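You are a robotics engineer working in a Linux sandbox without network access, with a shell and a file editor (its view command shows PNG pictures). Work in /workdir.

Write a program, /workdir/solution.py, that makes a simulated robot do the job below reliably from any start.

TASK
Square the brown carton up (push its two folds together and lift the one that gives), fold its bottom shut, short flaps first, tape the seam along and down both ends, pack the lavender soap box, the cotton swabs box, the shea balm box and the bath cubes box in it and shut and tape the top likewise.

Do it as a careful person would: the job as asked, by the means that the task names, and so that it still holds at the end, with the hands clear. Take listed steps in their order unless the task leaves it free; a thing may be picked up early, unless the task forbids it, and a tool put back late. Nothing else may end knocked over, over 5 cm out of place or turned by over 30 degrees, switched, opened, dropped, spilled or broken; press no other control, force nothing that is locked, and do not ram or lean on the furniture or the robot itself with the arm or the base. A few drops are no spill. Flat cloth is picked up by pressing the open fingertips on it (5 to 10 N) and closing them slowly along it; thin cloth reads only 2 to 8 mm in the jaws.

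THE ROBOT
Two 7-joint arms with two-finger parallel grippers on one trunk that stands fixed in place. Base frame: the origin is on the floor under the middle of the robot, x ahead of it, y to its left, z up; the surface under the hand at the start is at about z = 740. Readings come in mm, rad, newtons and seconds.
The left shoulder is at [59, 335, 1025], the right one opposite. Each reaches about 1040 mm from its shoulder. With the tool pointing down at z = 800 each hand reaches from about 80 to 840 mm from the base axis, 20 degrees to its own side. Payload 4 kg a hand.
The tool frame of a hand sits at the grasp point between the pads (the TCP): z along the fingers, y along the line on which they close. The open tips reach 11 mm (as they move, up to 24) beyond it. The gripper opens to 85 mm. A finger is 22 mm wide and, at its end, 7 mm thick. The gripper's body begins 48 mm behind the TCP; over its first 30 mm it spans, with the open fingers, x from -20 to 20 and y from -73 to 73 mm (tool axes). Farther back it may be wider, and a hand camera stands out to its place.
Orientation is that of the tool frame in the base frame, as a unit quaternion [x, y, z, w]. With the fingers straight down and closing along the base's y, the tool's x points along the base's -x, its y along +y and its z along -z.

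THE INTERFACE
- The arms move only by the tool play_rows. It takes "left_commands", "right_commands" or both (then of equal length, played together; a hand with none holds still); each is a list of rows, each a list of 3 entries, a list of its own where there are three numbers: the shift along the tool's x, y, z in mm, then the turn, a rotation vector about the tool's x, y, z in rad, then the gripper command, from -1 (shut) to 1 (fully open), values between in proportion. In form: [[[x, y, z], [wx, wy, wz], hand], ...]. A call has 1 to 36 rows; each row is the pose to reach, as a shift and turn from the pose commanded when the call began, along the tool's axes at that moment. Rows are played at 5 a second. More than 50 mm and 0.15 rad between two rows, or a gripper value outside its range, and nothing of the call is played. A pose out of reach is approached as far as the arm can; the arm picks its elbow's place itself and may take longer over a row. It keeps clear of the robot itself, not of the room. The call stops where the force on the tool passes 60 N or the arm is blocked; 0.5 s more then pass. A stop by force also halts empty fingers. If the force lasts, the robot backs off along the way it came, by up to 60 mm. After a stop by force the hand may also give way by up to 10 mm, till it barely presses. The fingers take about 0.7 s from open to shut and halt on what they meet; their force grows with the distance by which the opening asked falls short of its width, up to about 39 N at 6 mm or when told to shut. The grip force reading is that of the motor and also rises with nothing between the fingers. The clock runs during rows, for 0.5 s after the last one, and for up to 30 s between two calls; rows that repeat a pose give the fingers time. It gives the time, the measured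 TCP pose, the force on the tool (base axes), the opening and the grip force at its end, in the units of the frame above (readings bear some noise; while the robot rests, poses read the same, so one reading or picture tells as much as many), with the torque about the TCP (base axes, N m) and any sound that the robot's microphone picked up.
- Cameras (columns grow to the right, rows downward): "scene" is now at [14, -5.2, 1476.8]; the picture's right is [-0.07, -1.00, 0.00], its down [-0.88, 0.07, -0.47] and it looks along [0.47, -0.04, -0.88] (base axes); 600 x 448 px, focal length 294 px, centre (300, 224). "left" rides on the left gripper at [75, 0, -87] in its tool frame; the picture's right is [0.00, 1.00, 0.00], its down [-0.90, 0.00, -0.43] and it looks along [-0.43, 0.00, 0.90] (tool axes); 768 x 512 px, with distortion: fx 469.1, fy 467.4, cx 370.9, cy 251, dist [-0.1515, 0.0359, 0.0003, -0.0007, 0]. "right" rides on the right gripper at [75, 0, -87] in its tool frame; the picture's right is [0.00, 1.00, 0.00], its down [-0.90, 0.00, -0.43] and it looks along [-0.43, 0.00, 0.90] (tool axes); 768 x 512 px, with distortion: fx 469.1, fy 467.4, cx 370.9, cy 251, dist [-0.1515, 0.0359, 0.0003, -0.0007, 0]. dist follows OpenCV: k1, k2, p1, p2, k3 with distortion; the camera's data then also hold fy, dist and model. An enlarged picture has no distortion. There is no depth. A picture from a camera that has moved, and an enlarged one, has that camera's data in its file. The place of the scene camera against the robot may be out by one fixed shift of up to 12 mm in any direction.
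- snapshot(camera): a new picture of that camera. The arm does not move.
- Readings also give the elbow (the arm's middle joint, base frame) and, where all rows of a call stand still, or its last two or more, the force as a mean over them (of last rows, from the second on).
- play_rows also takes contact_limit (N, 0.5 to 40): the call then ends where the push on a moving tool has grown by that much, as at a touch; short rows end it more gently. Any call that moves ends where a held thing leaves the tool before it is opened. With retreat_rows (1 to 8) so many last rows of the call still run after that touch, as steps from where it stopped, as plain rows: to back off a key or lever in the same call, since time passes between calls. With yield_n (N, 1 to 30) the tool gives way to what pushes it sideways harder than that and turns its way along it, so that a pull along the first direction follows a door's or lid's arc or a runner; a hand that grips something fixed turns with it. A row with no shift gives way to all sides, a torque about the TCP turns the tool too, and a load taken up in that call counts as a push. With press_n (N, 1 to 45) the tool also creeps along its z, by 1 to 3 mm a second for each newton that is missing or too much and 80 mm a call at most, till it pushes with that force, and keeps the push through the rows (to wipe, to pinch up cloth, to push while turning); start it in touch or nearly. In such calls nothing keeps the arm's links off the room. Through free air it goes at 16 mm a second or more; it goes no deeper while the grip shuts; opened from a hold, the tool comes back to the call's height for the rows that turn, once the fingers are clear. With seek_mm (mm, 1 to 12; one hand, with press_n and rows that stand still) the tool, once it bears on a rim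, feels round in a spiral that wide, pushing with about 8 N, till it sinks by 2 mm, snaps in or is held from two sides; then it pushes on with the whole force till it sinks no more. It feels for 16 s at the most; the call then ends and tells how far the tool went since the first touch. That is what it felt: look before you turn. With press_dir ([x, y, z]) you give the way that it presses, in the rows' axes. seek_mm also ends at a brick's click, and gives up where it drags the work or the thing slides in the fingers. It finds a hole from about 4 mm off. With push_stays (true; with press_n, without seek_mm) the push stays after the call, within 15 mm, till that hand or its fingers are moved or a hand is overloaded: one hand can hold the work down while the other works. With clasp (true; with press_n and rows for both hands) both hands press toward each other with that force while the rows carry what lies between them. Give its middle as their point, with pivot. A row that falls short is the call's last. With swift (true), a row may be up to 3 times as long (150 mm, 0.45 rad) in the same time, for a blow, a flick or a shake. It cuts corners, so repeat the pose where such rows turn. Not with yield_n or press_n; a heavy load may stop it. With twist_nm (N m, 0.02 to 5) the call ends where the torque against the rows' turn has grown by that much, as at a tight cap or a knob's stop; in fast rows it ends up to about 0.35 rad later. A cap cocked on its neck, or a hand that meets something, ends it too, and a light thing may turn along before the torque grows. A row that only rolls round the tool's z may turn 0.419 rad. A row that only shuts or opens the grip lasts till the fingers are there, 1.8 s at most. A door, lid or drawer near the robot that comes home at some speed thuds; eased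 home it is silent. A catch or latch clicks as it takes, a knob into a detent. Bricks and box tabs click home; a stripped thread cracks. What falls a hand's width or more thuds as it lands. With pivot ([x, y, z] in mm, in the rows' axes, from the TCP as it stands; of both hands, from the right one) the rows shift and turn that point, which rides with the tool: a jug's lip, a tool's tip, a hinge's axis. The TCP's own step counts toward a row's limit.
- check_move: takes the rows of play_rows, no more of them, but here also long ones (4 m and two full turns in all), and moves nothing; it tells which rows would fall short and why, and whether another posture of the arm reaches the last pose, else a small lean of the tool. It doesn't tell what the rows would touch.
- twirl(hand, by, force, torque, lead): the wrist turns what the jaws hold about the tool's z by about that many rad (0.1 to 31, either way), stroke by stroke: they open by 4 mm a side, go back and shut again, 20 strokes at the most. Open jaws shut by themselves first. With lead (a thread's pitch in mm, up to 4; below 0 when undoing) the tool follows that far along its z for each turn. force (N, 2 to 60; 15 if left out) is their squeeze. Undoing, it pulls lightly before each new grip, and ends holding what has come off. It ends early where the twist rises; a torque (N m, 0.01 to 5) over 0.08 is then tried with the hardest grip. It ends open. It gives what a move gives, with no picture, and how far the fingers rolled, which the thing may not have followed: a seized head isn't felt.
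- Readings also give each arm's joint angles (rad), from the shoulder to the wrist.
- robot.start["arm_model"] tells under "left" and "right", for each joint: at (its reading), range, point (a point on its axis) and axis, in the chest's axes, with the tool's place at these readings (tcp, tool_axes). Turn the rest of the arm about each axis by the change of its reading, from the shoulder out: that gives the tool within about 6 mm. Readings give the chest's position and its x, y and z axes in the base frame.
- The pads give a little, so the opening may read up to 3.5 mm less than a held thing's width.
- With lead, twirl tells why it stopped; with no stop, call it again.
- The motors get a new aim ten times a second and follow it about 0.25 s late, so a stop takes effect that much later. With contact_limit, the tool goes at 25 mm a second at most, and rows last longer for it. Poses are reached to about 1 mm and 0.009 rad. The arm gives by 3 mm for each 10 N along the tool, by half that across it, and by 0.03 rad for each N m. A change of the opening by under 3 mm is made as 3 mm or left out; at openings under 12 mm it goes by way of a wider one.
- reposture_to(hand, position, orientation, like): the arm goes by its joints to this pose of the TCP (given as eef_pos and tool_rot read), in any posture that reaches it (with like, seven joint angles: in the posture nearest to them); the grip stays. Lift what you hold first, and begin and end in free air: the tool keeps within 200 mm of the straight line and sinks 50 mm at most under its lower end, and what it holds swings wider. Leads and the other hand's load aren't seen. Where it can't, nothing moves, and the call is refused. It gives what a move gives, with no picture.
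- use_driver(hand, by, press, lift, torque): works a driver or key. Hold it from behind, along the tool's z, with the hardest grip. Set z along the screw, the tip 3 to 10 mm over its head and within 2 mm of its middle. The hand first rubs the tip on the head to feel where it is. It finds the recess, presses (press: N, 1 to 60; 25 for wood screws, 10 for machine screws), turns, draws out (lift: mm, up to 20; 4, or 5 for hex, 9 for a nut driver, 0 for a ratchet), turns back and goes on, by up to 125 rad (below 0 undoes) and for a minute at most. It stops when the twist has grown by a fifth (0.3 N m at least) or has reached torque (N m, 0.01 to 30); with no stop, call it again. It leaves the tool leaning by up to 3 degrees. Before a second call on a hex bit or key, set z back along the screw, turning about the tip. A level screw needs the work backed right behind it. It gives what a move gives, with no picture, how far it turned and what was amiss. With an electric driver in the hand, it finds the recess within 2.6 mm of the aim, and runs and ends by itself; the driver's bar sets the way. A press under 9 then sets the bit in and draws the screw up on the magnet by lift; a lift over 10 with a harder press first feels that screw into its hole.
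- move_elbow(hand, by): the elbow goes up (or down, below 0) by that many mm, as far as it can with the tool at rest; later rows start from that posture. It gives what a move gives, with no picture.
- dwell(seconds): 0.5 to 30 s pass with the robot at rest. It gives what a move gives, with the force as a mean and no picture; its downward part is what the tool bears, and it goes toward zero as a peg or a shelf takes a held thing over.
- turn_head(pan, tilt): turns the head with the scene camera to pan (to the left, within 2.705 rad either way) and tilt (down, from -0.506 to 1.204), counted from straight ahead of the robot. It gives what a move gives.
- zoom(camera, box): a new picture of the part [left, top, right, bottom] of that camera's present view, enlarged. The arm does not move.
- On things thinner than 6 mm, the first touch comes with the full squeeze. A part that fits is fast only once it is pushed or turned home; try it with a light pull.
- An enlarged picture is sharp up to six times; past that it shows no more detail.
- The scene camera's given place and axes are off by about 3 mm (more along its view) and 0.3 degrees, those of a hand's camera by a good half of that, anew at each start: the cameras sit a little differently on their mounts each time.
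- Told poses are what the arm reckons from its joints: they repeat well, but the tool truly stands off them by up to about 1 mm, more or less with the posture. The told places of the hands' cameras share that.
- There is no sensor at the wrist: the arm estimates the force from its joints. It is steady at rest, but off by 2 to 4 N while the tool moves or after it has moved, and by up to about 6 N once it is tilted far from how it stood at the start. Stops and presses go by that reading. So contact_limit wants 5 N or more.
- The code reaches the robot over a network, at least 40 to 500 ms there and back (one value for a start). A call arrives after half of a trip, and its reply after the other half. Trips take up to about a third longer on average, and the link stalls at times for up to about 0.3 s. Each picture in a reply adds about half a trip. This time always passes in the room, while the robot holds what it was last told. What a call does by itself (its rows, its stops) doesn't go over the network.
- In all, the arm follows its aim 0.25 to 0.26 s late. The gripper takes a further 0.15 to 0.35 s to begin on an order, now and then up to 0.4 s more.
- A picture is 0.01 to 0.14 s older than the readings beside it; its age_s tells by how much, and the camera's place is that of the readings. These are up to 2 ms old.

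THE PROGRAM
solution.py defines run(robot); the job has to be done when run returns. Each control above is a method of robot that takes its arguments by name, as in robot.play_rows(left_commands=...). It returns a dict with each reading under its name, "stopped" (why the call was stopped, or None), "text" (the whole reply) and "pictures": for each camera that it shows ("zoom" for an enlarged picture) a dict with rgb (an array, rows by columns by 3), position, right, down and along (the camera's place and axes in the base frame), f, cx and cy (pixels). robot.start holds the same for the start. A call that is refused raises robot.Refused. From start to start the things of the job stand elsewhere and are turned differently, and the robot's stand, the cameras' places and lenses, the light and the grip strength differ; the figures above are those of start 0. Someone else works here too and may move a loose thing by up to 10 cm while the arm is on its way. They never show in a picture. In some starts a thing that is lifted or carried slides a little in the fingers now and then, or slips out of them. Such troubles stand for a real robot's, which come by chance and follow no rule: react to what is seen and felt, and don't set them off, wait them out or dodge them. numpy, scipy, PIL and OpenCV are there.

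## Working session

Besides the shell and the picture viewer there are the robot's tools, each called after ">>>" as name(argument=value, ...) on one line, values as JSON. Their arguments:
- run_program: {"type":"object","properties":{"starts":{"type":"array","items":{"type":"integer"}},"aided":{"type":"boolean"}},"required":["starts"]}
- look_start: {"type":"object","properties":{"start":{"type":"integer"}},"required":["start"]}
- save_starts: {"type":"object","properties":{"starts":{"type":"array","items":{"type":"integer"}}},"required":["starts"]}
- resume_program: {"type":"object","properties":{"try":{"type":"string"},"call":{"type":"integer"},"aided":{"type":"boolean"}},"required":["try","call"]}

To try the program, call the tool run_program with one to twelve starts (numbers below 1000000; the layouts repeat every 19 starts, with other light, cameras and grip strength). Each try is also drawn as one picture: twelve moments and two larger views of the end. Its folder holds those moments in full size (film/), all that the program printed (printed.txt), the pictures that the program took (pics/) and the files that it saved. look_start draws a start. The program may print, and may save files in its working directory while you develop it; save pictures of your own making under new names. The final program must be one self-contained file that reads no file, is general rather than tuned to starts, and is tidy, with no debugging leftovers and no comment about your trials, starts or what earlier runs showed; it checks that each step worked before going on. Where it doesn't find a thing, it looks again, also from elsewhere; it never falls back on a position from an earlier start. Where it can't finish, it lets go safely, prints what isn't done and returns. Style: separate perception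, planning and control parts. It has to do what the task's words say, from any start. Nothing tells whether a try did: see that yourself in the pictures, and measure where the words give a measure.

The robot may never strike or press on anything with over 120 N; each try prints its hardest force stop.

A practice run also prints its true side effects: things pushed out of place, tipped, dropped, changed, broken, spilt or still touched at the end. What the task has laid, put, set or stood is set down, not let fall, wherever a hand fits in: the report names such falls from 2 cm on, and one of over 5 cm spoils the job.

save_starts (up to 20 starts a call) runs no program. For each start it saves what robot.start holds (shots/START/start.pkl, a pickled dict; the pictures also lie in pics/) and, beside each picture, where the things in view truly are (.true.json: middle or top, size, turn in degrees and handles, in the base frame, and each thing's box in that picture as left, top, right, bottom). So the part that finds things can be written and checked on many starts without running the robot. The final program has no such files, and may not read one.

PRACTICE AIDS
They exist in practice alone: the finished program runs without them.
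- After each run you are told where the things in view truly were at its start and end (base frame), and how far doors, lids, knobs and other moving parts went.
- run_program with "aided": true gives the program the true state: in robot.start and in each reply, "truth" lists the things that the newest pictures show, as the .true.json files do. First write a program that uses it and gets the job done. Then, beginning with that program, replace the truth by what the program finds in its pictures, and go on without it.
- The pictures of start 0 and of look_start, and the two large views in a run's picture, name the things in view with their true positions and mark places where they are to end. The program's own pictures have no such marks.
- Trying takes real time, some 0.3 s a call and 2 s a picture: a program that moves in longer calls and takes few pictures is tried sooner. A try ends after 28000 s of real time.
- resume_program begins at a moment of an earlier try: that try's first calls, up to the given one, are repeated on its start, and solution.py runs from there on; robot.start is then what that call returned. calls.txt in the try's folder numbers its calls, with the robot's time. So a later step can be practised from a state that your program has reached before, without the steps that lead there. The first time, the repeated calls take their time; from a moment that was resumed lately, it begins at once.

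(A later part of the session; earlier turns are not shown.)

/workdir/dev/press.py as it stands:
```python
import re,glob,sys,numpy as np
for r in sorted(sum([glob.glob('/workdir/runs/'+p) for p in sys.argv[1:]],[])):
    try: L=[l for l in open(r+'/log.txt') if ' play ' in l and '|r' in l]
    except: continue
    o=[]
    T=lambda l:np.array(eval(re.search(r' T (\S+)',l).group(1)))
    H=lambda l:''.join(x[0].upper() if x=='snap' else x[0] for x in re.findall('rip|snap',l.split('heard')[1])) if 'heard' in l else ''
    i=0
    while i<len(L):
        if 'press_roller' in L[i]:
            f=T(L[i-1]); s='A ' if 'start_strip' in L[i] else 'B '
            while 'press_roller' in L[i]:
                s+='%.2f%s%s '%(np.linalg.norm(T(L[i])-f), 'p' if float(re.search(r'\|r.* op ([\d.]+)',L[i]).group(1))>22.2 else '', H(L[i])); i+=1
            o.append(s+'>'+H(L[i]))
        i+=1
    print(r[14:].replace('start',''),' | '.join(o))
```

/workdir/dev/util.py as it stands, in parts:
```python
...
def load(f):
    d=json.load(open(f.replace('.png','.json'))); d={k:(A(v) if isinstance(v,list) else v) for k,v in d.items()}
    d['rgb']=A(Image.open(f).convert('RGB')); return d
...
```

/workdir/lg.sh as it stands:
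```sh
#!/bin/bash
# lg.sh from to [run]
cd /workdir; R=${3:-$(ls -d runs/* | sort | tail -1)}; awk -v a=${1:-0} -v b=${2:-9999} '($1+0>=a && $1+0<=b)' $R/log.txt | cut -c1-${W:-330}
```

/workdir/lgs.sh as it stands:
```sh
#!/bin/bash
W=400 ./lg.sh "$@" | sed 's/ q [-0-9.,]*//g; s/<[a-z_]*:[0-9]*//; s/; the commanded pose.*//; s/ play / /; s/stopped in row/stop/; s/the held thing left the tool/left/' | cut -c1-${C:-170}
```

```bash
cd /workdir; C=230 ./lgs.sh 81 104 runs/066_start190; grep -A1 -E "^9[6-9] " runs/066_start190/log.txt | grep ">" | cut -c1-250; python3 - <<'E'
import pickle,glob
for f in sorted(glob.glob('/workdir/runs/066_start190/shot_*.pkl'))[-18:-8]:
    s=pickle.load(open(f,'rb')); print(s['n'],s['camera'],s['truth'].get('red tape gun'))
E
python3 dev/press.py '066_*'; cat dev/sh.py | head -20
```

```text
81 0s zoom take_gun:2035 BBF=44 FBF=46 LBF=86 RBF=86 RTF=0 BW=90 LW=89 RW=89 F[427.0, -40.0, 866.0] y-139.0 t90
82 222s take_gun:2038 |r 500,-578,924 e -0.1,0.0,-0.2 F 2,-1,-1
83 0s snap take_gun:2039 BBF=44 FBF=46 LBF=86 RBF=86 RTF=0 BW=90 LW=89 RW=89 F[427.0, -40.0, 866.0] y-139.0 t90
84 225s take_gun:2038 |r 501,-575,924 e 0.4,0.2,-0.5 F -0,0,-3
85 0s snap take_gun:2039 BBF=44 FBF=46 LBF=86 RBF=86 RTF=0 BW=90 LW=89 RW=89 F[427.0, -40.0, 866.0] y-139.0 t90
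86 228s take_gun:2038 |r 500,-575,833 e -0.2,1.0,-0.7 F 1,-2,-1
87 0s snap take_gun:2039 FBF=46 LBF=86 RBF=86 BTF=1 RTF=0 BW=90 LW=89 RW=89 F[427.0, -40.0, 866.0] y-139.0 t90
88 229s take_gun:2045 |r 501,-576,818 e 0.4,0.6,-0.8 F -0,-1,-2
89 232s take_gun:2046 |r 500,-576,774 e -0.4,0.4,-0.4 F -1,-1,-2
90 234s take_gun:2048 |r 501,-576,774 e -0.3,0.1,-0.4 F -2,-1,-1 op 22.0/31 T 0.29,-0.25,0.43
91 237s take_gun:2049 |r 501,-577,970 e 0.0,0.0,0.0 F 0,1,-2 op 0.0/26 ## heard: thud / stop 10 (right hand): left
92 238s withdraw:1787 |l 459,341,1065 e -0.6,0.2,0.1 F -0,-3,3
93 240s withdraw:1787 |r 488,-577,1035 e -0.4,-0.3,0.2 F -0,-1,-2 op 0.0/26
94 242s aside:1794 |l 460,340,1034 e -0.3,0.2,-0.5 F 1,-0,0 |r 430,-520,1035 e -0.2,0.2,-0.1 F 1,-2,-3
95 0s zoom look:1800 BBF=44 FBF=46 LBF=86 RBF=86 RTF=0 BW=90 LW=89 RW=89 F[427.0, -40.0, 866.0] y-139.0 t90
96 0s zoom take_gun:2035 BBF=44 FBF=46 LBF=86 RBF=86 RTF=0 BW=90 LW=89 RW=89 F[427.0, -40.0, 866.0] y-139.0 t90
97 0s snap take_gun:2035 BBF=44 FBF=46 LBF=86 RBF=86 RTF=0 BW=90 LW=89 RW=89 F[427.0, -40.0, 866.0] y-139.0 t90
98 247s turn take_gun:2035
99 0s snap take_gun:2035 BBF=44 FBF=46 LBF=86 RBF=86 RTF=0 BW=90 LW=89 RW=89 F[427.0, -40.0, 866.0] y-139.0 t90
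100 256s withdraw:1787 |l 460,340,1064 e -0.1,-0.5,-0.1 F 1,-1,-1
101 257s withdraw:1787 |r 430,-520,1064 e -0.3,-0.6,-0.3 F -0,-1,-0
102 259s aside:1794 |l 460,340,1035 e -0.1,0.0,-0.2 F 2,-1,3 |r 430,-520,1034 e -0.4,-0.1,-0.7 F -1,-1,-1
103 0s zoom look:1800 BBF=44 FBF=46 LBF=86 RBF=86 RTF=0 BW=90 LW=89 RW=89 F[427.0, -40.0, 866.0] y-139.0 t90
104 0s zoom take_gun:2035 BBF=44 FBF=46 LBF=86 RBF=86 RTF=0 BW=90 LW=89 RW=89 F[427.0, -40.0, 866.0] y-139.0 t90
   > find_gun None  [e0.17 c0.50 n240 s-7  0.4s] [e0.22 c0.51 n15 s1  1.6s] [e0.35 c0.00 n16 s3  7.6s]
87 right {'name': 'red tape gun', 'centre': [546.0, -559.0, 769.0], 'size': [307.0, 125.0, 58.0], 'yaw': -2.0, 'tilt': 0, 'foot_top_z': [740.0, 798.0], 'handles': [[452.0, -574.0, 769.0]]}
95 scene {'name': 'red tape gun', 'centre': [480.0, -612.0, 767.0], 'size': [307.0, 125.0, 58.0], 'yaw': 52.0, 'tilt': 176, 'foot_top_z': [727.0, 808.0], 'handles': [[409.0, -675.0, 761.0]]}
96 scene {'name': 'red tape gun', 'centre': [480.0, -612.0, 767.0], 'size': [307.0, 125.0, 58.0], 'yaw': 52.0, 'tilt': 176, 'foot_top_z': [727.0, 808.0], 'handles': [[409.0, -675.0, 761.0]]}
97 right {'name': 'red tape gun', 'centre': [480.0, -612.0, 767.0], 'size': [307.0, 125.0, 58.0], 'yaw': 52.0, 'tilt': 176, 'foot_top_z': [727.0, 808.0], 'handles': [[409.0, -675.0, 761.0]]}
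99 scene {'name': 'red tape gun', 'centre': [480.0, -612.0, 767.0], 'size': [307.0, 125.0, 58.0], 'yaw': 52.0, 'tilt': 176, 'foot_top_z': [727.0, 808.0], 'handles': [[409.0, -675.0, 761.0]]}
103 scene {'name': 'red tape gun', 'centre': [480.0, -612.0, 767.0], 'size': [307.0, 125.0, 58.0], 'yaw': 52.0, 'tilt': 176, 'foot_top_z': [727.0, 808.0], 'handles': [[409.0, -675.0, 761.0]]}
104 scene {'name': 'red tape gun', 'centre': [480.0, -612.0, 767.0], 'size': [307.0, 125.0, 58.0], 'yaw': 52.0, 'tilt': 176, 'foot_top_z': [727.0, 808.0], 'handles': [[409.0, -675.0, 761.0]]}
105 right {'name': 'red tape gun', 'centre': [480.0, -612.0, 767.0], 'size': [307.0, 125.0, 58.0], 'yaw': 52.0, 'tilt': 176, 'foot_top_z': [727.0, 808.0], 'handles': [[409.0, -675.0, 761.0]]}
107 scene {'name': 'red tape gun', 'centre': [480.0, -612.0, 767.0], 'size': [307.0, 125.0, 58.0], 'yaw': 52.0, 'tilt': 176, 'foot_top_z': [727.0, 808.0], 'handles': [[409.0, -675.0, 761.0]]}
111 scene {'name': 'red tape gun', 'centre': [480.0, -612.0, 767.0], 'size': [307.0, 125.0, 58.0], 'yaw': 52.0, 'tilt': 176, 'foot_top_z': [727.0, 808.0], 'handles': [[409.0, -675.0, 761.0]]}
066_190 
066_208 A 0.90r 0.80 1.17 >rr | B 0.83r 0.91 >r | A 0.74 0.90r 1.03 >rr | B 0.96r 0.99 >r
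066_209 A 0.73 0.99r 1.06 1.14p >rrr | B 0.32 0.53pr 0.84p >r | A 0.56r 0.93p >rrr | B 0.52 0.58pr 0.63p >r
066_210 A 0.84r 1.02 1.16 >rrr | B 0.43 0.73r 0.87p >r | A 0.68r 1.01p >rrr | B 0.38 0.51pr 0.58p >r
066_211 A 0.85r 0.92 1.03 >rrr | B 0.58r 0.68p >r | A 0.72r 0.93 0.99p >rr | B 0.67r 0.92 >r
066_212 A 0.82r 1.13 >rrr | B 0.77r 0.85 >r | A 0.70 1.04r 1.20 >rrr | B 0.27r 0.77 0.88p >r
066_213 A 0.54r 0.83 0.73 0.82p >rrr | B 0.61pr 0.85p >r | A 0.78r 0.74 1.07 >rrr | B 0.64r 0.70 1.13p >r
066_215 A 0.98r 1.12 >rrr | B 0.53 0.71r 0.73 0.90 >r | A 0.73r 1.05 >rr | B 0.44 0.59r 0.72p 0.74p 0.81p >r
066_216 A 0.51r 0.82 1.04 0.96 1.12p >rrr | B 0.67r 0.81 >r | A 0.61 0.84pr 0.84p >rr | B 0.50pr 0.52p >r
066_217 A 0.67r 0.96 1.06 >rr | B 0.76r 0.71 0.85 >r | A 0.56 0.71r 0.99 0.98 0.99 1.01 >rrr | B 0.76r 0.97 >r
066_218 A 0.56r 0.95 0.87 1.00 >rrr | B 0.33r 0.55p >r | A 0.91r 1.01 >rrr | B 0.15 0.55r 0.63p >r
066_302 A 0.69r 0.96 1.03 >rrr | B 0.53r 0.72p >r | A 0.92r 0.91 1.27 >rrr | B 0.36 0.68r 0.68p >r
"""sh.py run filter out cols scale : montage of saved shots"""
import pickle,glob,sys,cv2,numpy as np
def shots(run): 
    for f in sorted(glob.glob(f'/workdir/runs/{run}/shot_*.pkl')): 
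        s=pickle.load(open(f,'rb')); s['f']=f; yield s
def montage(ims,out,cols,W=400):
    H=int(W*0.7); rows=(len(ims)+cols-1)//cols; M=np.zeros((rows*H,cols*W,3),np.uint8)
    for i,(im,t) in enumerate(ims):
        k=min(W/im.shape[1],H/im.shape[0]); im=cv2.resize(np.ascontiguousarray(im),None,fx=k,fy=k,interpolation=cv2.INTER_AREA)[:H,:W]
        cv2.putText(im,t,(3,13),0,0.42,(0,0,0),3); cv2.putText(im,t,(3,13),0,0.42,(255,255,0),1)
        M[i//cols*H:i//cols*H+im.shape[0],i%cols*W:i%cols*W+im.shape[1]]=im
    cv2.imwrite(out,M[...,::-1])
if __name__=='__main__':
    run,flt,out,cols,W=sys.argv[1:6]
    ims=[(s['picture']['rgb'][...,:3],f"{s['f'].split('/')[-2][4:]} {s['n']} {s['tag'][0]} {s['where'].split('<')[-1].split(':')[0]}") for s in shots(run) if eval(flt,dict(s=s,tag=s['tag'][0],cam=s['camera'],n=s['n'],w=s['where']))]
    print(len(ims)); montage(ims,out,int(cols),int(W))
```

```bash
cd /workdir; ls; cat mkfinal.sh; cat mk2.sh; wc -l dev/s/*.py; ls runs | tail -30
```

```text
__pycache__
dev
last.sh
lg.sh
lgs.sh
mk.sh
mk2.sh
mkfinal.sh
mont.py
pics
runs
shots
solution.py
solution_063.py
start0
v
#!/bin/bash
cd /workdir; cat $(ls dev/s/*.py | sort) > solution.py; python3 -m py_compile solution.py; md5sum solution.py
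#!/bin/bash
# mk2.sh 'CFG lines' : development build
cd /workdir; printf '%s\n' "$@" > dev/cfg.py; cat $(ls dev/s/*.py | sort) dev/h.py > solution.py; python3 -m py_compile solution.py
   363 dev/s/0_base.py
   312 dev/s/1_a_view.py
   119 dev/s/1_b_models.py
    65 dev/s/1_c_find.py
   215 dev/s/1_d_sight.py
   414 dev/s/2_plan.py
   228 dev/s/3_control.py
   568 dev/s/4_job.py
  2284 total
063_start300
063_start301
063_start302
063_start303
063_start304
063_start305
063_start306
063_start307
063_start308
063_start309
063_start310
063_start311
064_start197
064_start202
064_start203
065_start197
065_start202
065_start203
066_start190
066_start208
066_start209
066_start210
066_start211
066_start212
066_start213
066_start215
066_start216
066_start217
066_start218
066_start302
```

```bash
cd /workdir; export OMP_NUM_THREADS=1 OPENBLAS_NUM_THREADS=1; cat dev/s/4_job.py
```

```text
# ======================================================================================
# The job
# ======================================================================================

class Job:
    """The steps in their order. Each looks before it touches, and looks again to see that it worked.

    A step that raises Trouble can be begun anew once the hands have let go.
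    """

    ASIDE = {"left": np.array([460.0, 340.0, 1035.0]), "right": np.array([430.0, -520.0, 1035.0])}
    ATTEMPTS = 5

    def __init__(self, robot):
        models = {hand: ArmModel(robot.start, hand) for hand in HANDS}
        self.arms = Arms(robot, models)
        self.sight = Sight(robot, self.arms)
        self.planner = SitePlanner(models, self.sight.table)
        self.carton = self.shape = self.site = self.pitch = None
        self.gun = self.gun_home = self.hold = self.box_home = None
        self.packed = []
        self.strip_laid = False
        self.attempt = 0

    def steps(self):
        return [
            ("look the table over", self.survey),
            ("square the carton up", self.square_up),
            ("stand it bottom up", lambda: self.quarter_turn(TUBE, INVERTED)),
            ("place it for taping", self.bring_to_taping),
            ("fold the bottom shut", self.fold_shut),
            ("tape the bottom", self.tape),
            ("put the tape gun back", self.put_gun_back),
            ("place the carton for turning", self.bring_to_turning),
            ("lay it on its side", lambda: self.quarter_turn(INVERTED.shut(), LYING)),
            ("stand it upright", lambda: self.quarter_turn(LYING, UPRIGHT)),
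            ("place it for packing", self.bring_to_taping),
            *[(f"pack the {name}", partial(self.pack, name)) for name in GOODS],
            ("fold the top shut", self.fold_shut),
            ("tape the top", self.tape),
            ("put the tape gun back", self.put_gun_back),
        ]

    def do(self, name, step):
        """Returns whether the step worked in one of its attempts."""
        for self.attempt in range(self.ATTEMPTS):
            try:
                step()
                return True
            except Trouble as trouble:
                print(f"Could not {name} at attempt {self.attempt + 1}: {trouble}.")
                self.let_go()
        return False

    def let_go(self):
        """Put down what the hands hold and take them aside, as far as each part of that works."""
        for part in (self.withdraw_gun, partial(self.withdraw, "left"), partial(self.withdraw, "right"),
                     self.return_box, self.return_gun, partial(self.aside, left=-Y, right=X)):
            with suppress(Trouble):
                part()

    def withdraw(self, hand):
        arms = self.arms
        if hand not in arms.held:
            if 2 < arms.opening(hand) - arms.told[hand].gap:
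                arms.grip(hand, min(FULL_GAP, arms.opening(hand) + 12))
            pose = arms.measured(hand).opened(arms.told[hand].gap)
            back = pose.moved(-30 * pose.R[:, 2])
            arms.move(**{hand: [back, back.level(max(back.p[2], self.ASIDE[hand][2]))]}, step=15)

    def aside(self, left=None, right=None):
        """Take the hands out of the view of the carton, each with its camera toward the given side."""
        goals = {hand: Pose(self.ASIDE[hand], axes(-Z, camera), FOLD_GAP)
                 for hand, camera in zip(HANDS, (left, right)) if camera is not None and hand not in self.arms.held}
        if goals:
            self.arms.swing(**goals)
        for hand in goals:
            self.arms.unwind(hand)

    def look(self, *shapes):
        """Find the carton, which has one of these shapes or else the one it had."""
        self.carton, self.shape = self.sight.carton(self.carton, shapes or [self.shape])
        return self.carton

    def confirm(self):
        if self.sight.carton_moved(self.carton, self.shape):
            raise Trouble("the carton was moved")

    def survey(self):
        arms = self.arms
        arms.move(**{hand: [arms.told[hand].level(max(1045, arms.told[hand].p[2])),
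                            replace(arms.told[hand], p=self.ASIDE[hand])] for hand in HANDS})
        for hand in HANDS:
            arms.reposture(hand, Pose(self.ASIDE[hand], axes(-Z, X), FULL_GAP))
        self.carton, self.gun = self.sight.survey()
        self.look(FLAT)

    # ---- squaring up

    def slide_flat(self):
        """Draw the flat carton to where there is room to open it and tip it over."""
        arms = self.arms
        arms.swing(*flat_viewing_poses(self.carton))
        flat = self.carton = self.sight.align(self.carton, FLAT, HANDS)
        self.site, self.pitch = self.planner.turning_site(flat, flat=True)
        path = [slide_poses(place, 4) for place in [flat] + self.planner.slide_path(flat, self.site)]
        arms.swing(*slide_poses(flat, 150))
        arms.prepare(*zip(*path))
        arms.move(*slide_poses(flat, 45))
        self.confirm()
        arms.move(*path[0], step=8, rest=2)
        arms.move(*zip(*path), step=10, turn=0.05, rest=2)
        arms.move(*[[pose, pose.moved(90 * Z)] for pose in slide_poses(self.site, 30)], step=20)
        self.carton = self.site
        if not self.look(FLAT).near(self.site, 20, 6):
            raise Trouble("the flat carton did not come along")

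    def lift_fold(self, push, lower):
        """Push the folds together and lift the right one. Where the carton stays flat, lay it down again."""
        arms, flat, first = self.arms, self.carton, self.shape.wall

        def poses(angle, push):
            return (left_fold_pose(flat, 7 + 15 * ramp(angle, 50, 75) + 8 * ramp(angle, 85, 92), push),
                    right_fold_pose(flat, angle, push, lower * ramp(angle, 30, 10)))

        def follow(*angles):
            angles = [angle for angle in angles if angle >= first] or [first]
            arms.move(*zip(*[poses(angle, push * ramp(angle, 42, 12)) for angle in angles]), step=4, turn=0.06, rest=2)

        start = poses(first, -10)
        arms.swing(*[pose.moved((110 + 150 * sin(first)) * Z) for pose in start])
        arms.prepare([start[0], left_fold_pose(flat, 30, 0), left_fold_pose(flat, 10, -120).moved(170 * Z)],
                     [right_fold_pose(flat, angle) for angle in (first, 45, 70, 96, 120, 144) if angle >= first])
        arms.move(*[[pose.moved(60 * Z), pose.moved(20 * Z)] for pose in start])
        arms.move(*start, step=8)
        follow(2, 2, *range(3, 13))
        follow(*range(15, 46, 3))
        if (arms.give("right") - arms.give("left")) @ flat.u > 17:
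            follow(*range(42, 2, -4), 2)
            arms.move(*start, step=4)
            raise Trouble("the carton does not open")
        follow(*range(50, 90, 5), 88, 92, 96)

    def fold_past_square(self):
        """Fold the walls well past square, so that they spring back to about square."""
        arms, flat = self.arms, self.carton
        arms.move(right=right_fold_pose(flat, 97, press=11), step=2, rest=2)
        left = arms.told["left"]
        arms.move(left=[left.moved(10 * Z - 12 * flat.u), left.moved(70 * Z - 50 * flat.u),
                        left_fold_pose(flat, 10, -120).moved(170 * Z)])
        arms.move(right=[right_fold_pose(flat, angle, press=11 - 5 * ramp(angle, 105, 120))
                         for angle in np.linspace(97, 144, 12)], step=8, rest=2)
        arms.move(right=[right_fold_pose(flat, angle, press=6 - 10 * ramp(angle, 110, 90), hooked=True)
                         for angle in np.linspace(144, 85, 24)], step=8, rest=2)
        right = arms.told["right"]
        arms.move(right=[right.moved(30 * flat.u + 15 * Z), right.moved(100 * flat.u + 70 * Z)], step=15)

    def square_up(self):
        if self.attempt:
            self.look(FLAT, *HALF_OPEN, TUBE)
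        if self.shape == FLAT and not (self.site and self.carton.near(self.site, 20, 6)):
            self.slide_flat()
        self.lift_fold(*((19, 0), (23, 2), (23, -2))[self.attempt % 3])
        self.fold_past_square()
        self.aside(left=-Y, right=Y)
        self.look(TUBE, *HALF_OPEN, FLAT)
        if self.shape.wall < 72:
            raise Trouble("the carton does not stay square")

    # ---- moving and turning the carton

    def clasp(self, poses, path):
        """Close both hands on the end walls and follow the path; poses(half) has them that far from the middle."""
        arms = self.arms
        arms.move(*poses(OUT_LONG + 22), step=30)
        arms.move(*poses(OUT_LONG + 4), step=10)
        arms.move(*poses(CLASP_HALF), step=3, rest=2)
        if (arms.give("right") - arms.give("left")) @ self.carton.u < 2:
            raise Trouble("the carton is not between the hands")
        arms.move(*zip(*path), step=10, turn=0.06, rest=2)

    def quarter_turn(self, before, after):
        """Tip the carton a quarter turn away from the robot, between both hands."""
        arms, section = self.arms, QUARTER_TURNS[before.stand]
        if self.attempt:
            self.look(before, after)
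            if self.shape.stand == after.stand:
                return

        def poses(place, turned, half, lift=0.0):
            middle = place.at(0, 0, clasp_height(section, turned) + lift)
            return clasp_poses(middle, place.u, half, CLASP_TILT, self.pitch - turned)

        start = clasp_middle(self.carton, self.shape)
        arms.swing(*poses(start, 0, OUT_LONG + 45, 90))
        path = [poses(start.toward(self.site, turned / 90), turned, CLASP_HALF, 10) for turned in range(0, 91, 6)]
        arms.prepare(*zip(*path))
        self.confirm()
        self.clasp(lambda half: poses(start, 0, half), path)
        arms.move(*poses(self.site, 90, CLASP_HALF, 1), step=3, rest=2)
        arms.move(*poses(self.site, 90, OUT_LONG + 8, 1), step=4)
        arms.move(*zip(poses(self.site, 90, OUT_LONG + 25, 8), poses(self.site, 60, OUT_LONG + 70, 110)))
        self.carton = self.site
        if after != LYING:
            self.aside(left=X, right=Y)
        self.look(after, before)
        if self.shape.stand != after.stand:
            raise Trouble("the carton did not tip over")

    def carry_shut(self):
        """Take the carton, whose upper flaps are folded in, to its site between both hands."""
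        arms, start = self.arms, self.carton

        def poses(place, half, lift=0.0):
            return clasp_poses(place.at(0, 0, self.shape.rim - 28 + lift), place.u, half, TURN_TILT)

        arms.swing(*poses(start, OUT_LONG + 25, 90))
        self.confirm()
        self.clasp(lambda half: poses(start, half),
                   [poses(start.toward(self.site, share), CLASP_HALF, 7) for share in np.linspace(0, 1, 13)])
        arms.move(*poses(self.site, CLASP_HALF, 0), step=3, rest=2)
        arms.move(*poses(self.site, OUT_LONG + 8), step=4)
        arms.move(*poses(self.site, OUT_LONG + 60, 40))
        self.carton = self.site
        if not self.look().near(self.site, 25, 8):
            raise Trouble("the carton did not come along")

    def draw_open(self, goal):
        """Take the open carton by its far long flap to the goal."""
        arms, start, rim = self.arms, self.carton, self.shape.rim
        above = pinch_pose(start, rim, 40).moved(70 * Z)
        arms.swing(right=above.level(max(above.p[2], self.ASIDE["right"][2])))
        arms.move(right=above)
        self.confirm()
        arms.move(right=pinch_pose(start, rim, 40), step=15)
        arms.take("right", 0, BOARD)
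        arms.move(right=[pinch_pose(start.toward(goal, share), rim + 1, 0) for share in np.linspace(0, 1, 16)],
                  step=12, turn=0.08, rest=2)
        arms.release("right", 40)
        arms.lift(right=70 * Z)
        self.carton = goal
        arms.move(right=arms.told["right"].level(self.ASIDE["right"][2]))
        arms.swing(left=self.planner.viewing_pose(goal, rim), right=Pose(self.ASIDE["right"], axes(-Z, goal.w), FOLD_GAP))
        self.carton = self.sight.align(goal, self.shape, ["left"])
        self.aside(left=X)
        if not self.carton.near(goal, 20, 6):
            raise Trouble("the carton did not come along")

    def bring_to_turning(self):
        self.site, self.pitch = self.planner.turning_site(self.look(), flat=False)
        self.carry_shut()

    def bring_to_taping(self):
        if self.attempt:
            self.look()
        self.site = self.planner.taping_site(self.planner.gun_hold(self.gun), self.shape.rim)
        self.draw_open(self.site)

    def bring_back(self):
        """Take the carton back to its site if it has left it."""
        if self.carton.near(self.site, 25, 8):
            return
        if any(self.shape.flaps):
            self.carry_shut()
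            self.aside(left=-Y, right=X)
        else:
            self.draw_open(self.site)

    # ---- the flaps

    def fold_short_flaps(self):
        """Ends with the open right hand holding both short flaps down."""
        arms, carton, rim = self.arms, self.carton, self.shape.rim
        start = short_flap_poses(carton, rim, 0, 0, back=18)
        arms.swing(*[pose.moved(lift * Z) for pose, lift in zip(start, (50, 60))])
        self.confirm()
        arms.move(*start, step=20)
        path = [short_flap_poses(carton, rim, min(95, angle + 15 * ramp(angle, 25, 55)), angle)
                for angle in range(0, 96, 5)]
        arms.move(*zip(*path), step=7, rest=2)
        above = start[0].moved(40 * Z).opened(FULL_GAP / 2)
        arms.move(left=[arms.told["left"].moved(12 * Z - 25 * carton.u), above, above.moved(-110 * carton.w)], step=25)

    def fold_long_flap(self, hand, first, lead):
        arms, carton, rim, side = self.arms, self.carton, self.shape.rim, -1 if hand == "left" else 1
        above = long_flap_pose(carton, rim, side, first, press=-15)
        path = [long_flap_pose(carton, rim, side, angle, 4 * ramp(angle, 80, 50), lead * ramp(angle, 55, 85))
                for angle in np.linspace(first, 91, 16)]
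        arms.swing(**{hand: above.moved(20 * Z + 30 * side * carton.w)})
        arms.prepare(**{hand: path})
        arms.move(**{hand: above}, step=20)
        arms.move(**{hand: path[0]}, step=4, rest=2)
        arms.move(**{hand: path}, step=6, rest=2)

    def fold_shut(self):
        arms, shapes = self.arms, self.shape.folding_stages()
        self.look(*(shapes if self.attempt else shapes[:1]))
        self.bring_back()
        carton, rim, (near, far, _) = self.carton, self.shape.rim, self.shape.flaps
        if max(near, far) < 20:
            self.fold_short_flaps()
        self.fold_long_flap("left", near, lead=20)
        arms.lift(right=110 * Z * (max(near, far) < 20), step=20)
        self.fold_long_flap("right", far, lead=10)
        arms.move(*[[long_flap_pose(carton, rim, side, angle, lead=20 * ramp(angle, 30, 80))
                     for angle in np.linspace(90, 25, 12)] for side in (-1, 1)], step=8)
        arms.lift(left=50 * Z - 40 * carton.w, right=50 * Z + 40 * carton.w)
        self.aside(left=-Y, right=X)
        self.look(*shapes[::-1])
        if min(self.shape.flaps[:2]) < 25:
            raise Trouble("the long flaps are not folded in")

    # ---- the tape gun

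    def take_gun(self):
        arms = self.arms
        self.gun = self.sight.find_gun(self.gun, self.carton, self.shape)
        for height in (150, 150, 60, 60, 60):
            aimed = self.gun
            arms.swing(right=self.planner.gun_hold(aimed).lying(aimed, 50).moved(height * Z))
            self.gun = self.sight.lying_gun(aimed)
            if height < 100 and self.gun.near(aimed, 10, 5):
                break
        self.gun_home = self.gun_home or self.gun
        self.hold = self.planner.gun_hold(self.gun)
        grasp = self.hold.lying(self.gun, 50)
        arms.move(right=grasp.moved(45 * Z))
        if arms.move(right=grasp, step=5, contact_limit=10):
            raise Trouble("something is in the way of the tape gun's handle")
        arms.take("right", 0, HANDLE_WIDTH)
        arms.lift(right=200 * Z, step=20)
        self.check_hold()

    def check_hold(self):
        """See how the gun sits in the fingers by now."""
        self.hold = self.sight.held_gun(self.hold)
        if not self.hold.secure():
            raise Trouble("the tape gun has slid too far in the fingers")

    def withdraw_gun(self):
        """Raise the gun from the carton before the other hand lets the flaps go."""
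        if "right" in self.arms.held and self.hold:
            arms, carton, pose = self.arms, self.carton, self.arms.told["right"]
            along, across, height = carton.frame.T @ (self.hold.roller(pose) - carton.at(0, 0, self.shape.rim))
            if abs(across) < OUT_SHORT and abs(along) < WALL_ROLL + 40 and height < 80:
                pose = pose.moved(18 * np.sign(along) * (height < 5) * carton.u)
                arms.move(right=[pose, pose.moved((80 - height) * Z)], step=12)

    def return_gun(self):
        if "right" in self.arms.held and self.hold:
            arms = self.arms
            with suppress(Trouble):
                self.hold = self.sight.held_gun(self.hold)
            rest = self.planner.gun_rest(self.gun_home, self.hold)
            arms.carry("right", rest.moved(190 * Z))
            self.gun = self.gun_home
            arms.move(right=rest.moved(45 * Z), step=30)
            arms.move(right=rest, step=5, rest=2)
            arms.release("right", 50)
            arms.lift(right=150 * Z)
        self.hold = None

    def put_gun_back(self):
        if self.attempt and not self.sight.find_gun(self.gun, self.carton, self.shape).near(self.gun_home, 25, 12):
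            self.take_gun()
        self.return_gun()
        self.aside(right=Y)
        self.gun = self.sight.find_gun(self.gun, self.carton, self.shape)
        if not self.gun.near(self.gun_home, 25, 12):
            raise Trouble("the tape gun is not back in its place")
        self.gun_home = None

    # ---- the tape

    def roller(self, along, above, lean):
        return self.hold.rolling(self.carton, self.shape.rim, along, above, lean)

    def press_roller(self, end, depth, lean, force):
        """Press the roller on this end wall till the tape is heard to take, and on to the force or till the fingers yield.

        Returns where along the seam the hand then aims.
        """
        arms, along, normal = self.arms, end * (WALL_ROLL - 6), end * self.carton.u
        free, opening = arms.torque("right"), arms.opening("right")
        for _ in range(6):
            taken = arms.heard("rip")
            arms.move(right=self.roller(along, -depth, lean), step=4, rest=3)
            lever = np.cross(self.hold.roller(arms.told["right"]) - arms.told["right"].p, normal) / 1000
            missing = force - (arms.torque("right") - free) @ lever / (lever @ lever)
            if taken and (missing < 0 or arms.opening("right") > opening + 0.25):
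                break
            along -= end * float(np.clip((missing + 0.4) * (0.6 + 30 * lever @ lever), 1, 3))
        if not arms.heard("rip"):
            raise Trouble("the tape does not stick to the end wall")
        return along

    def roll_until(self, sound, places):
        """Take the roller from place to place till the sound is heard. Returns the place that it got to."""
        self.arms.sounds.clear()
        for place in places:
            self.arms.move(right=self.roller(*place), step=5, rest=2)
            if self.arms.heard(sound):
                break
        return place

    def start_strip(self):
        """With the left hand holding both flaps shut, run the tape up the first end wall and onto the seam."""
        arms, carton, rim = self.arms, self.carton, self.shape.rim
        hover = self.roller(*APPROACH[0])
        arms.swing(left=seam_hold_pose(carton, rim, -65).moved(-110 * carton.w))
        arms.prepare(left=[seam_hold_pose(carton, rim, press) for press in (-65, 15)] + [side_hold_pose(carton, rim, 15)],
                     avoid=self.hold.start_balls(carton, rim))
        arms.carry("right", hover)
        arms.prepare(right=[self.roller(*where) for where in APPROACH + STRIP])
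        self.confirm()
        self.check_hold()
        arms.move(left=[seam_hold_pose(carton, rim, press) for press in (-65, -45)], step=30)
        arms.move(left=seam_hold_pose(carton, rim, 15), step=6, rest=2)
        arms.move(right=[self.roller(*where) for where in APPROACH], step=25, turn=0.1, rest=3)
        self.check_hold()
        arms.move(right=self.roller(*APPROACH[-1]), step=10, rest=3)
        arms.sounds.clear()
        along = self.press_roller(-1, START_DEPTH, START_LEAN, 5.0)
        arms.move(right=[self.roller(along, 0, START_LEAN), self.roller(along + 3, 6, START_LEAN),
                         self.roller(-HALF_LONG, 7, FIRST_LEAN), self.roller(-78, 6, FIRST_LEAN)], step=5, rest=2)

    def finish_strip(self):
        """With the left hand out of the way, run the tape along the seam and down the last end wall, and cut it."""
        arms, carton, rim = self.arms, self.carton, self.shape.rim
        arms.move(left=seam_hold_pose(carton, rim, -10), step=8)
        arms.move(left=seam_hold_pose(carton, rim, -40).moved(-30 * carton.w))
        arms.swing(left=side_hold_pose(carton, rim, -30))
        arms.move(left=side_hold_pose(carton, rim, 15), step=6, rest=2)
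        arms.move(right=self.roller(HALF_LONG - 4, 6, TOP_LEAN), step=8)
        arms.sounds.clear()
        arms.move(right=[self.roller(OUT_LONG + 4, 6, TOP_LEAN), self.roller(WALL_ROLL + 5, 2, TOP_LEAN + 4)], step=4)
        arms.move(right=self.roller(WALL_ROLL + 5, -6, END_LEAN), turn=0.08, rest=3)
        along = self.press_roller(1, 6, END_LEAN, 5.5)
        arms.move(right=self.roller(along, 17 - END_DEPTH, END_LEAN), step=6, rest=2)
        along, above, _ = self.roll_until("rip", [(along - more, -END_DEPTH - more, END_LEAN) for more in (0, 2, 4, 6)])
        self.roll_until("snap", [(along, above, lean) for lean in np.arange(46, CUT_LEAN - 1, -4)])
        arms.move(right=self.roller(WALL_ROLL + 22, above + 10, 42), step=6)
        arms.move(right=self.roller(WALL_ROLL + 22, 50, 42), step=20)
        arms.move(left=side_hold_pose(carton, rim, -12), step=8)
        arms.lift(left=70 * Z - 30 * carton.w)

    def check_tape(self):
        """Look at the seam and at both end walls."""
        arms, rim = self.arms, self.shape.rim
        self.aside(left=-Y, right=Y)
        self.look(self.shape.shut(), self.shape.folded())
        missing = ["the flaps"]
        if min(self.shape.flaps[:2]) > 80:
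            arms.swing(*[self.planner.end_viewing_pose(hand, self.carton, rim) for hand in HANDS])
            missing = self.sight.untaped(self.carton, self.shape)
            self.aside(left=-Y, right=Y)
        self.strip_laid = False
        if missing:
            raise Trouble(f"there is too little tape on {' and '.join(missing)}")

    def tape(self):
        if not self.strip_laid:
            if self.attempt:
                self.look(self.shape.folded(), self.shape.shut())
            self.bring_back()
            self.take_gun()
            if not self.look(self.shape.folded(), self.shape.shut()).near(self.site, 30, 10):
                raise Trouble("the carton was moved")
            self.start_strip()
            self.finish_strip()
            self.strip_laid = True
            self.return_gun()
        self.check_tape()

    # ---- the goods

    def take_box(self, box, others):
        """Returns the box as it is taken, and how far from its middle the hand holds it."""
        arms = self.arms
        aimed, grasp = self.planner.box_grip(box, others, self.carton)
        if hand_room(grasp, self.carton) < HAND_ROOM + 4:
            self.draw_open(self.planner.site_clear_of(grasp, self.carton))
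        for height in (165, 60, 60, 60):
            arms.swing(left=grasp.moved(height * Z))
            box = self.sight.box(aimed, 105)
            steady = box.place.near(aimed.place, 8, 6)
            aimed, grasp = self.planner.box_grip(box, others, self.carton, quarters=[0])
            if hand_room(grasp, self.carton) < HAND_ROOM:
                raise Trouble(f"the {box.name} is too near the carton")
            if height < 100 and steady:
                break
        arms.swing(left=grasp.moved(45 * Z))
        arms.move(left=grasp.moved(28 * Z), rest=1)
        if arms.move(left=grasp, step=5, contact_limit=7):
            raise Trouble(f"something is in the way of the {box.name}")
        box = self.sight.box(aimed, 35)
        if not box.place.near(aimed.place, 6, 6):
            raise Trouble(f"the {box.name} was moved")
        arms.take("left", box.size[0] - 3, box.size[0])
        self.box_home = arms.told["left"]
        return box, box.place.local(grasp.p)[1]

    def set_down(self, rest, slack):
        """Lower the box till it bears, and open the fingers. It has to bear within slack of its rest."""
        arms = self.arms
        for _ in range(2):
            arms.move(left=rest.moved(-2 * Z), step=5, rest=1, contact_limit=6)
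            if arms.measured("left").p[2] < rest.p[2] + slack:
                arms.release("left", rest.gap + 12)
                self.box_home = None
                return
        raise Trouble("the box does not get down to its place")

    def return_box(self):
        if "left" in self.arms.held:
            arms, home = self.arms, self.box_home
            arms.move(left=arms.told["left"].level(CARRY_HEIGHT), step=15)
            arms.swing(left=home.level(CARRY_HEIGHT))
            arms.move(left=home.moved(30 * Z), step=25)
            self.set_down(home, 30)
            arms.lift(left=150 * Z)

    def put_in(self, box, along):
        """Set the box that the hand holds on the lower stack in the carton."""
        arms = self.arms
        rest = box_pose(stacked(box, self.carton, self.packed)[0], along).opened(arms.told["left"].gap)
        arms.move(left=arms.told["left"].level(CARRY_HEIGHT), step=30)
        self.confirm()
        arms.swing(left=rest.level(CARRY_HEIGHT))
        self.set_down(rest, 14)
        arms.move(left=arms.told["left"].level(CARRY_HEIGHT), step=20)

    def see_packed(self, box):
        """Look for the box on the stacks in the carton. Returns whether it is there."""
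        carton = self.carton
        for expected in stacked(box, carton, self.packed):
            self.arms.swing(left=box_pose(expected).level(CARRY_HEIGHT).opened(FULL_GAP))
            found = self.sight.packed_box(expected, carton)
            if found and found.within(carton):
                self.packed.append(replace(found, place=Place(*carton.local(found.place.at()), found.place.yaw - carton.yaw)))
                return True
        return False

    def pack(self, name):
        self.look(UPRIGHT)
        if not self.attempt:
            self.bring_back()
        goods = self.sight.goods(list(GOODS)[len(self.packed):], self.carton)
        box = goods.pop(name, None)
        if box:
            box, along = self.take_box(box, goods.values())
            self.put_in(box, along)
        if not self.see_packed(box or Box(name, self.carton, GOODS[name], FLOOR)):
            raise Trouble(f"the {name} is not in the carton")
        with suppress(Trouble):
            self.aside(left=X)


def run(robot):
    job = Job(robot)
    steps = job.steps()
    for number, (name, step) in enumerate(steps):
        if not job.do(name, step):
            print(f"Not done: {', '.join(name for name, _ in steps[number:])}.")
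            return
    print("The carton is packed, shut and taped.")
```

```bash
cd /workdir; export OMP_NUM_THREADS=1 OPENBLAS_NUM_THREADS=1; python3 dev/verify.py '066_*' /tmp/v.png; python3 dev/sh.py 066_start190 "90<=n<=99" /tmp/m.png 2 600
```

```text
190 []
208 [('inverted', 169), ('upright', 409)]
209 [('inverted', 171), ('upright', 395)]
210 [('inverted', 172), ('upright', 411)]
211 [('inverted', 204), ('upright', 426)]
212 [('inverted', 169), ('upright', 443)]
213 [('inverted', 175), ('upright', 404)]
215 [('inverted', 172), ('upright', 397)]
216 [('inverted', 177), ('upright', 414)]
217 [('inverted', 175), ('upright', 402)]
218 [('inverted', 173), ('upright', 408)]
302 [('inverted', 169), ('upright', 395)]
4
```

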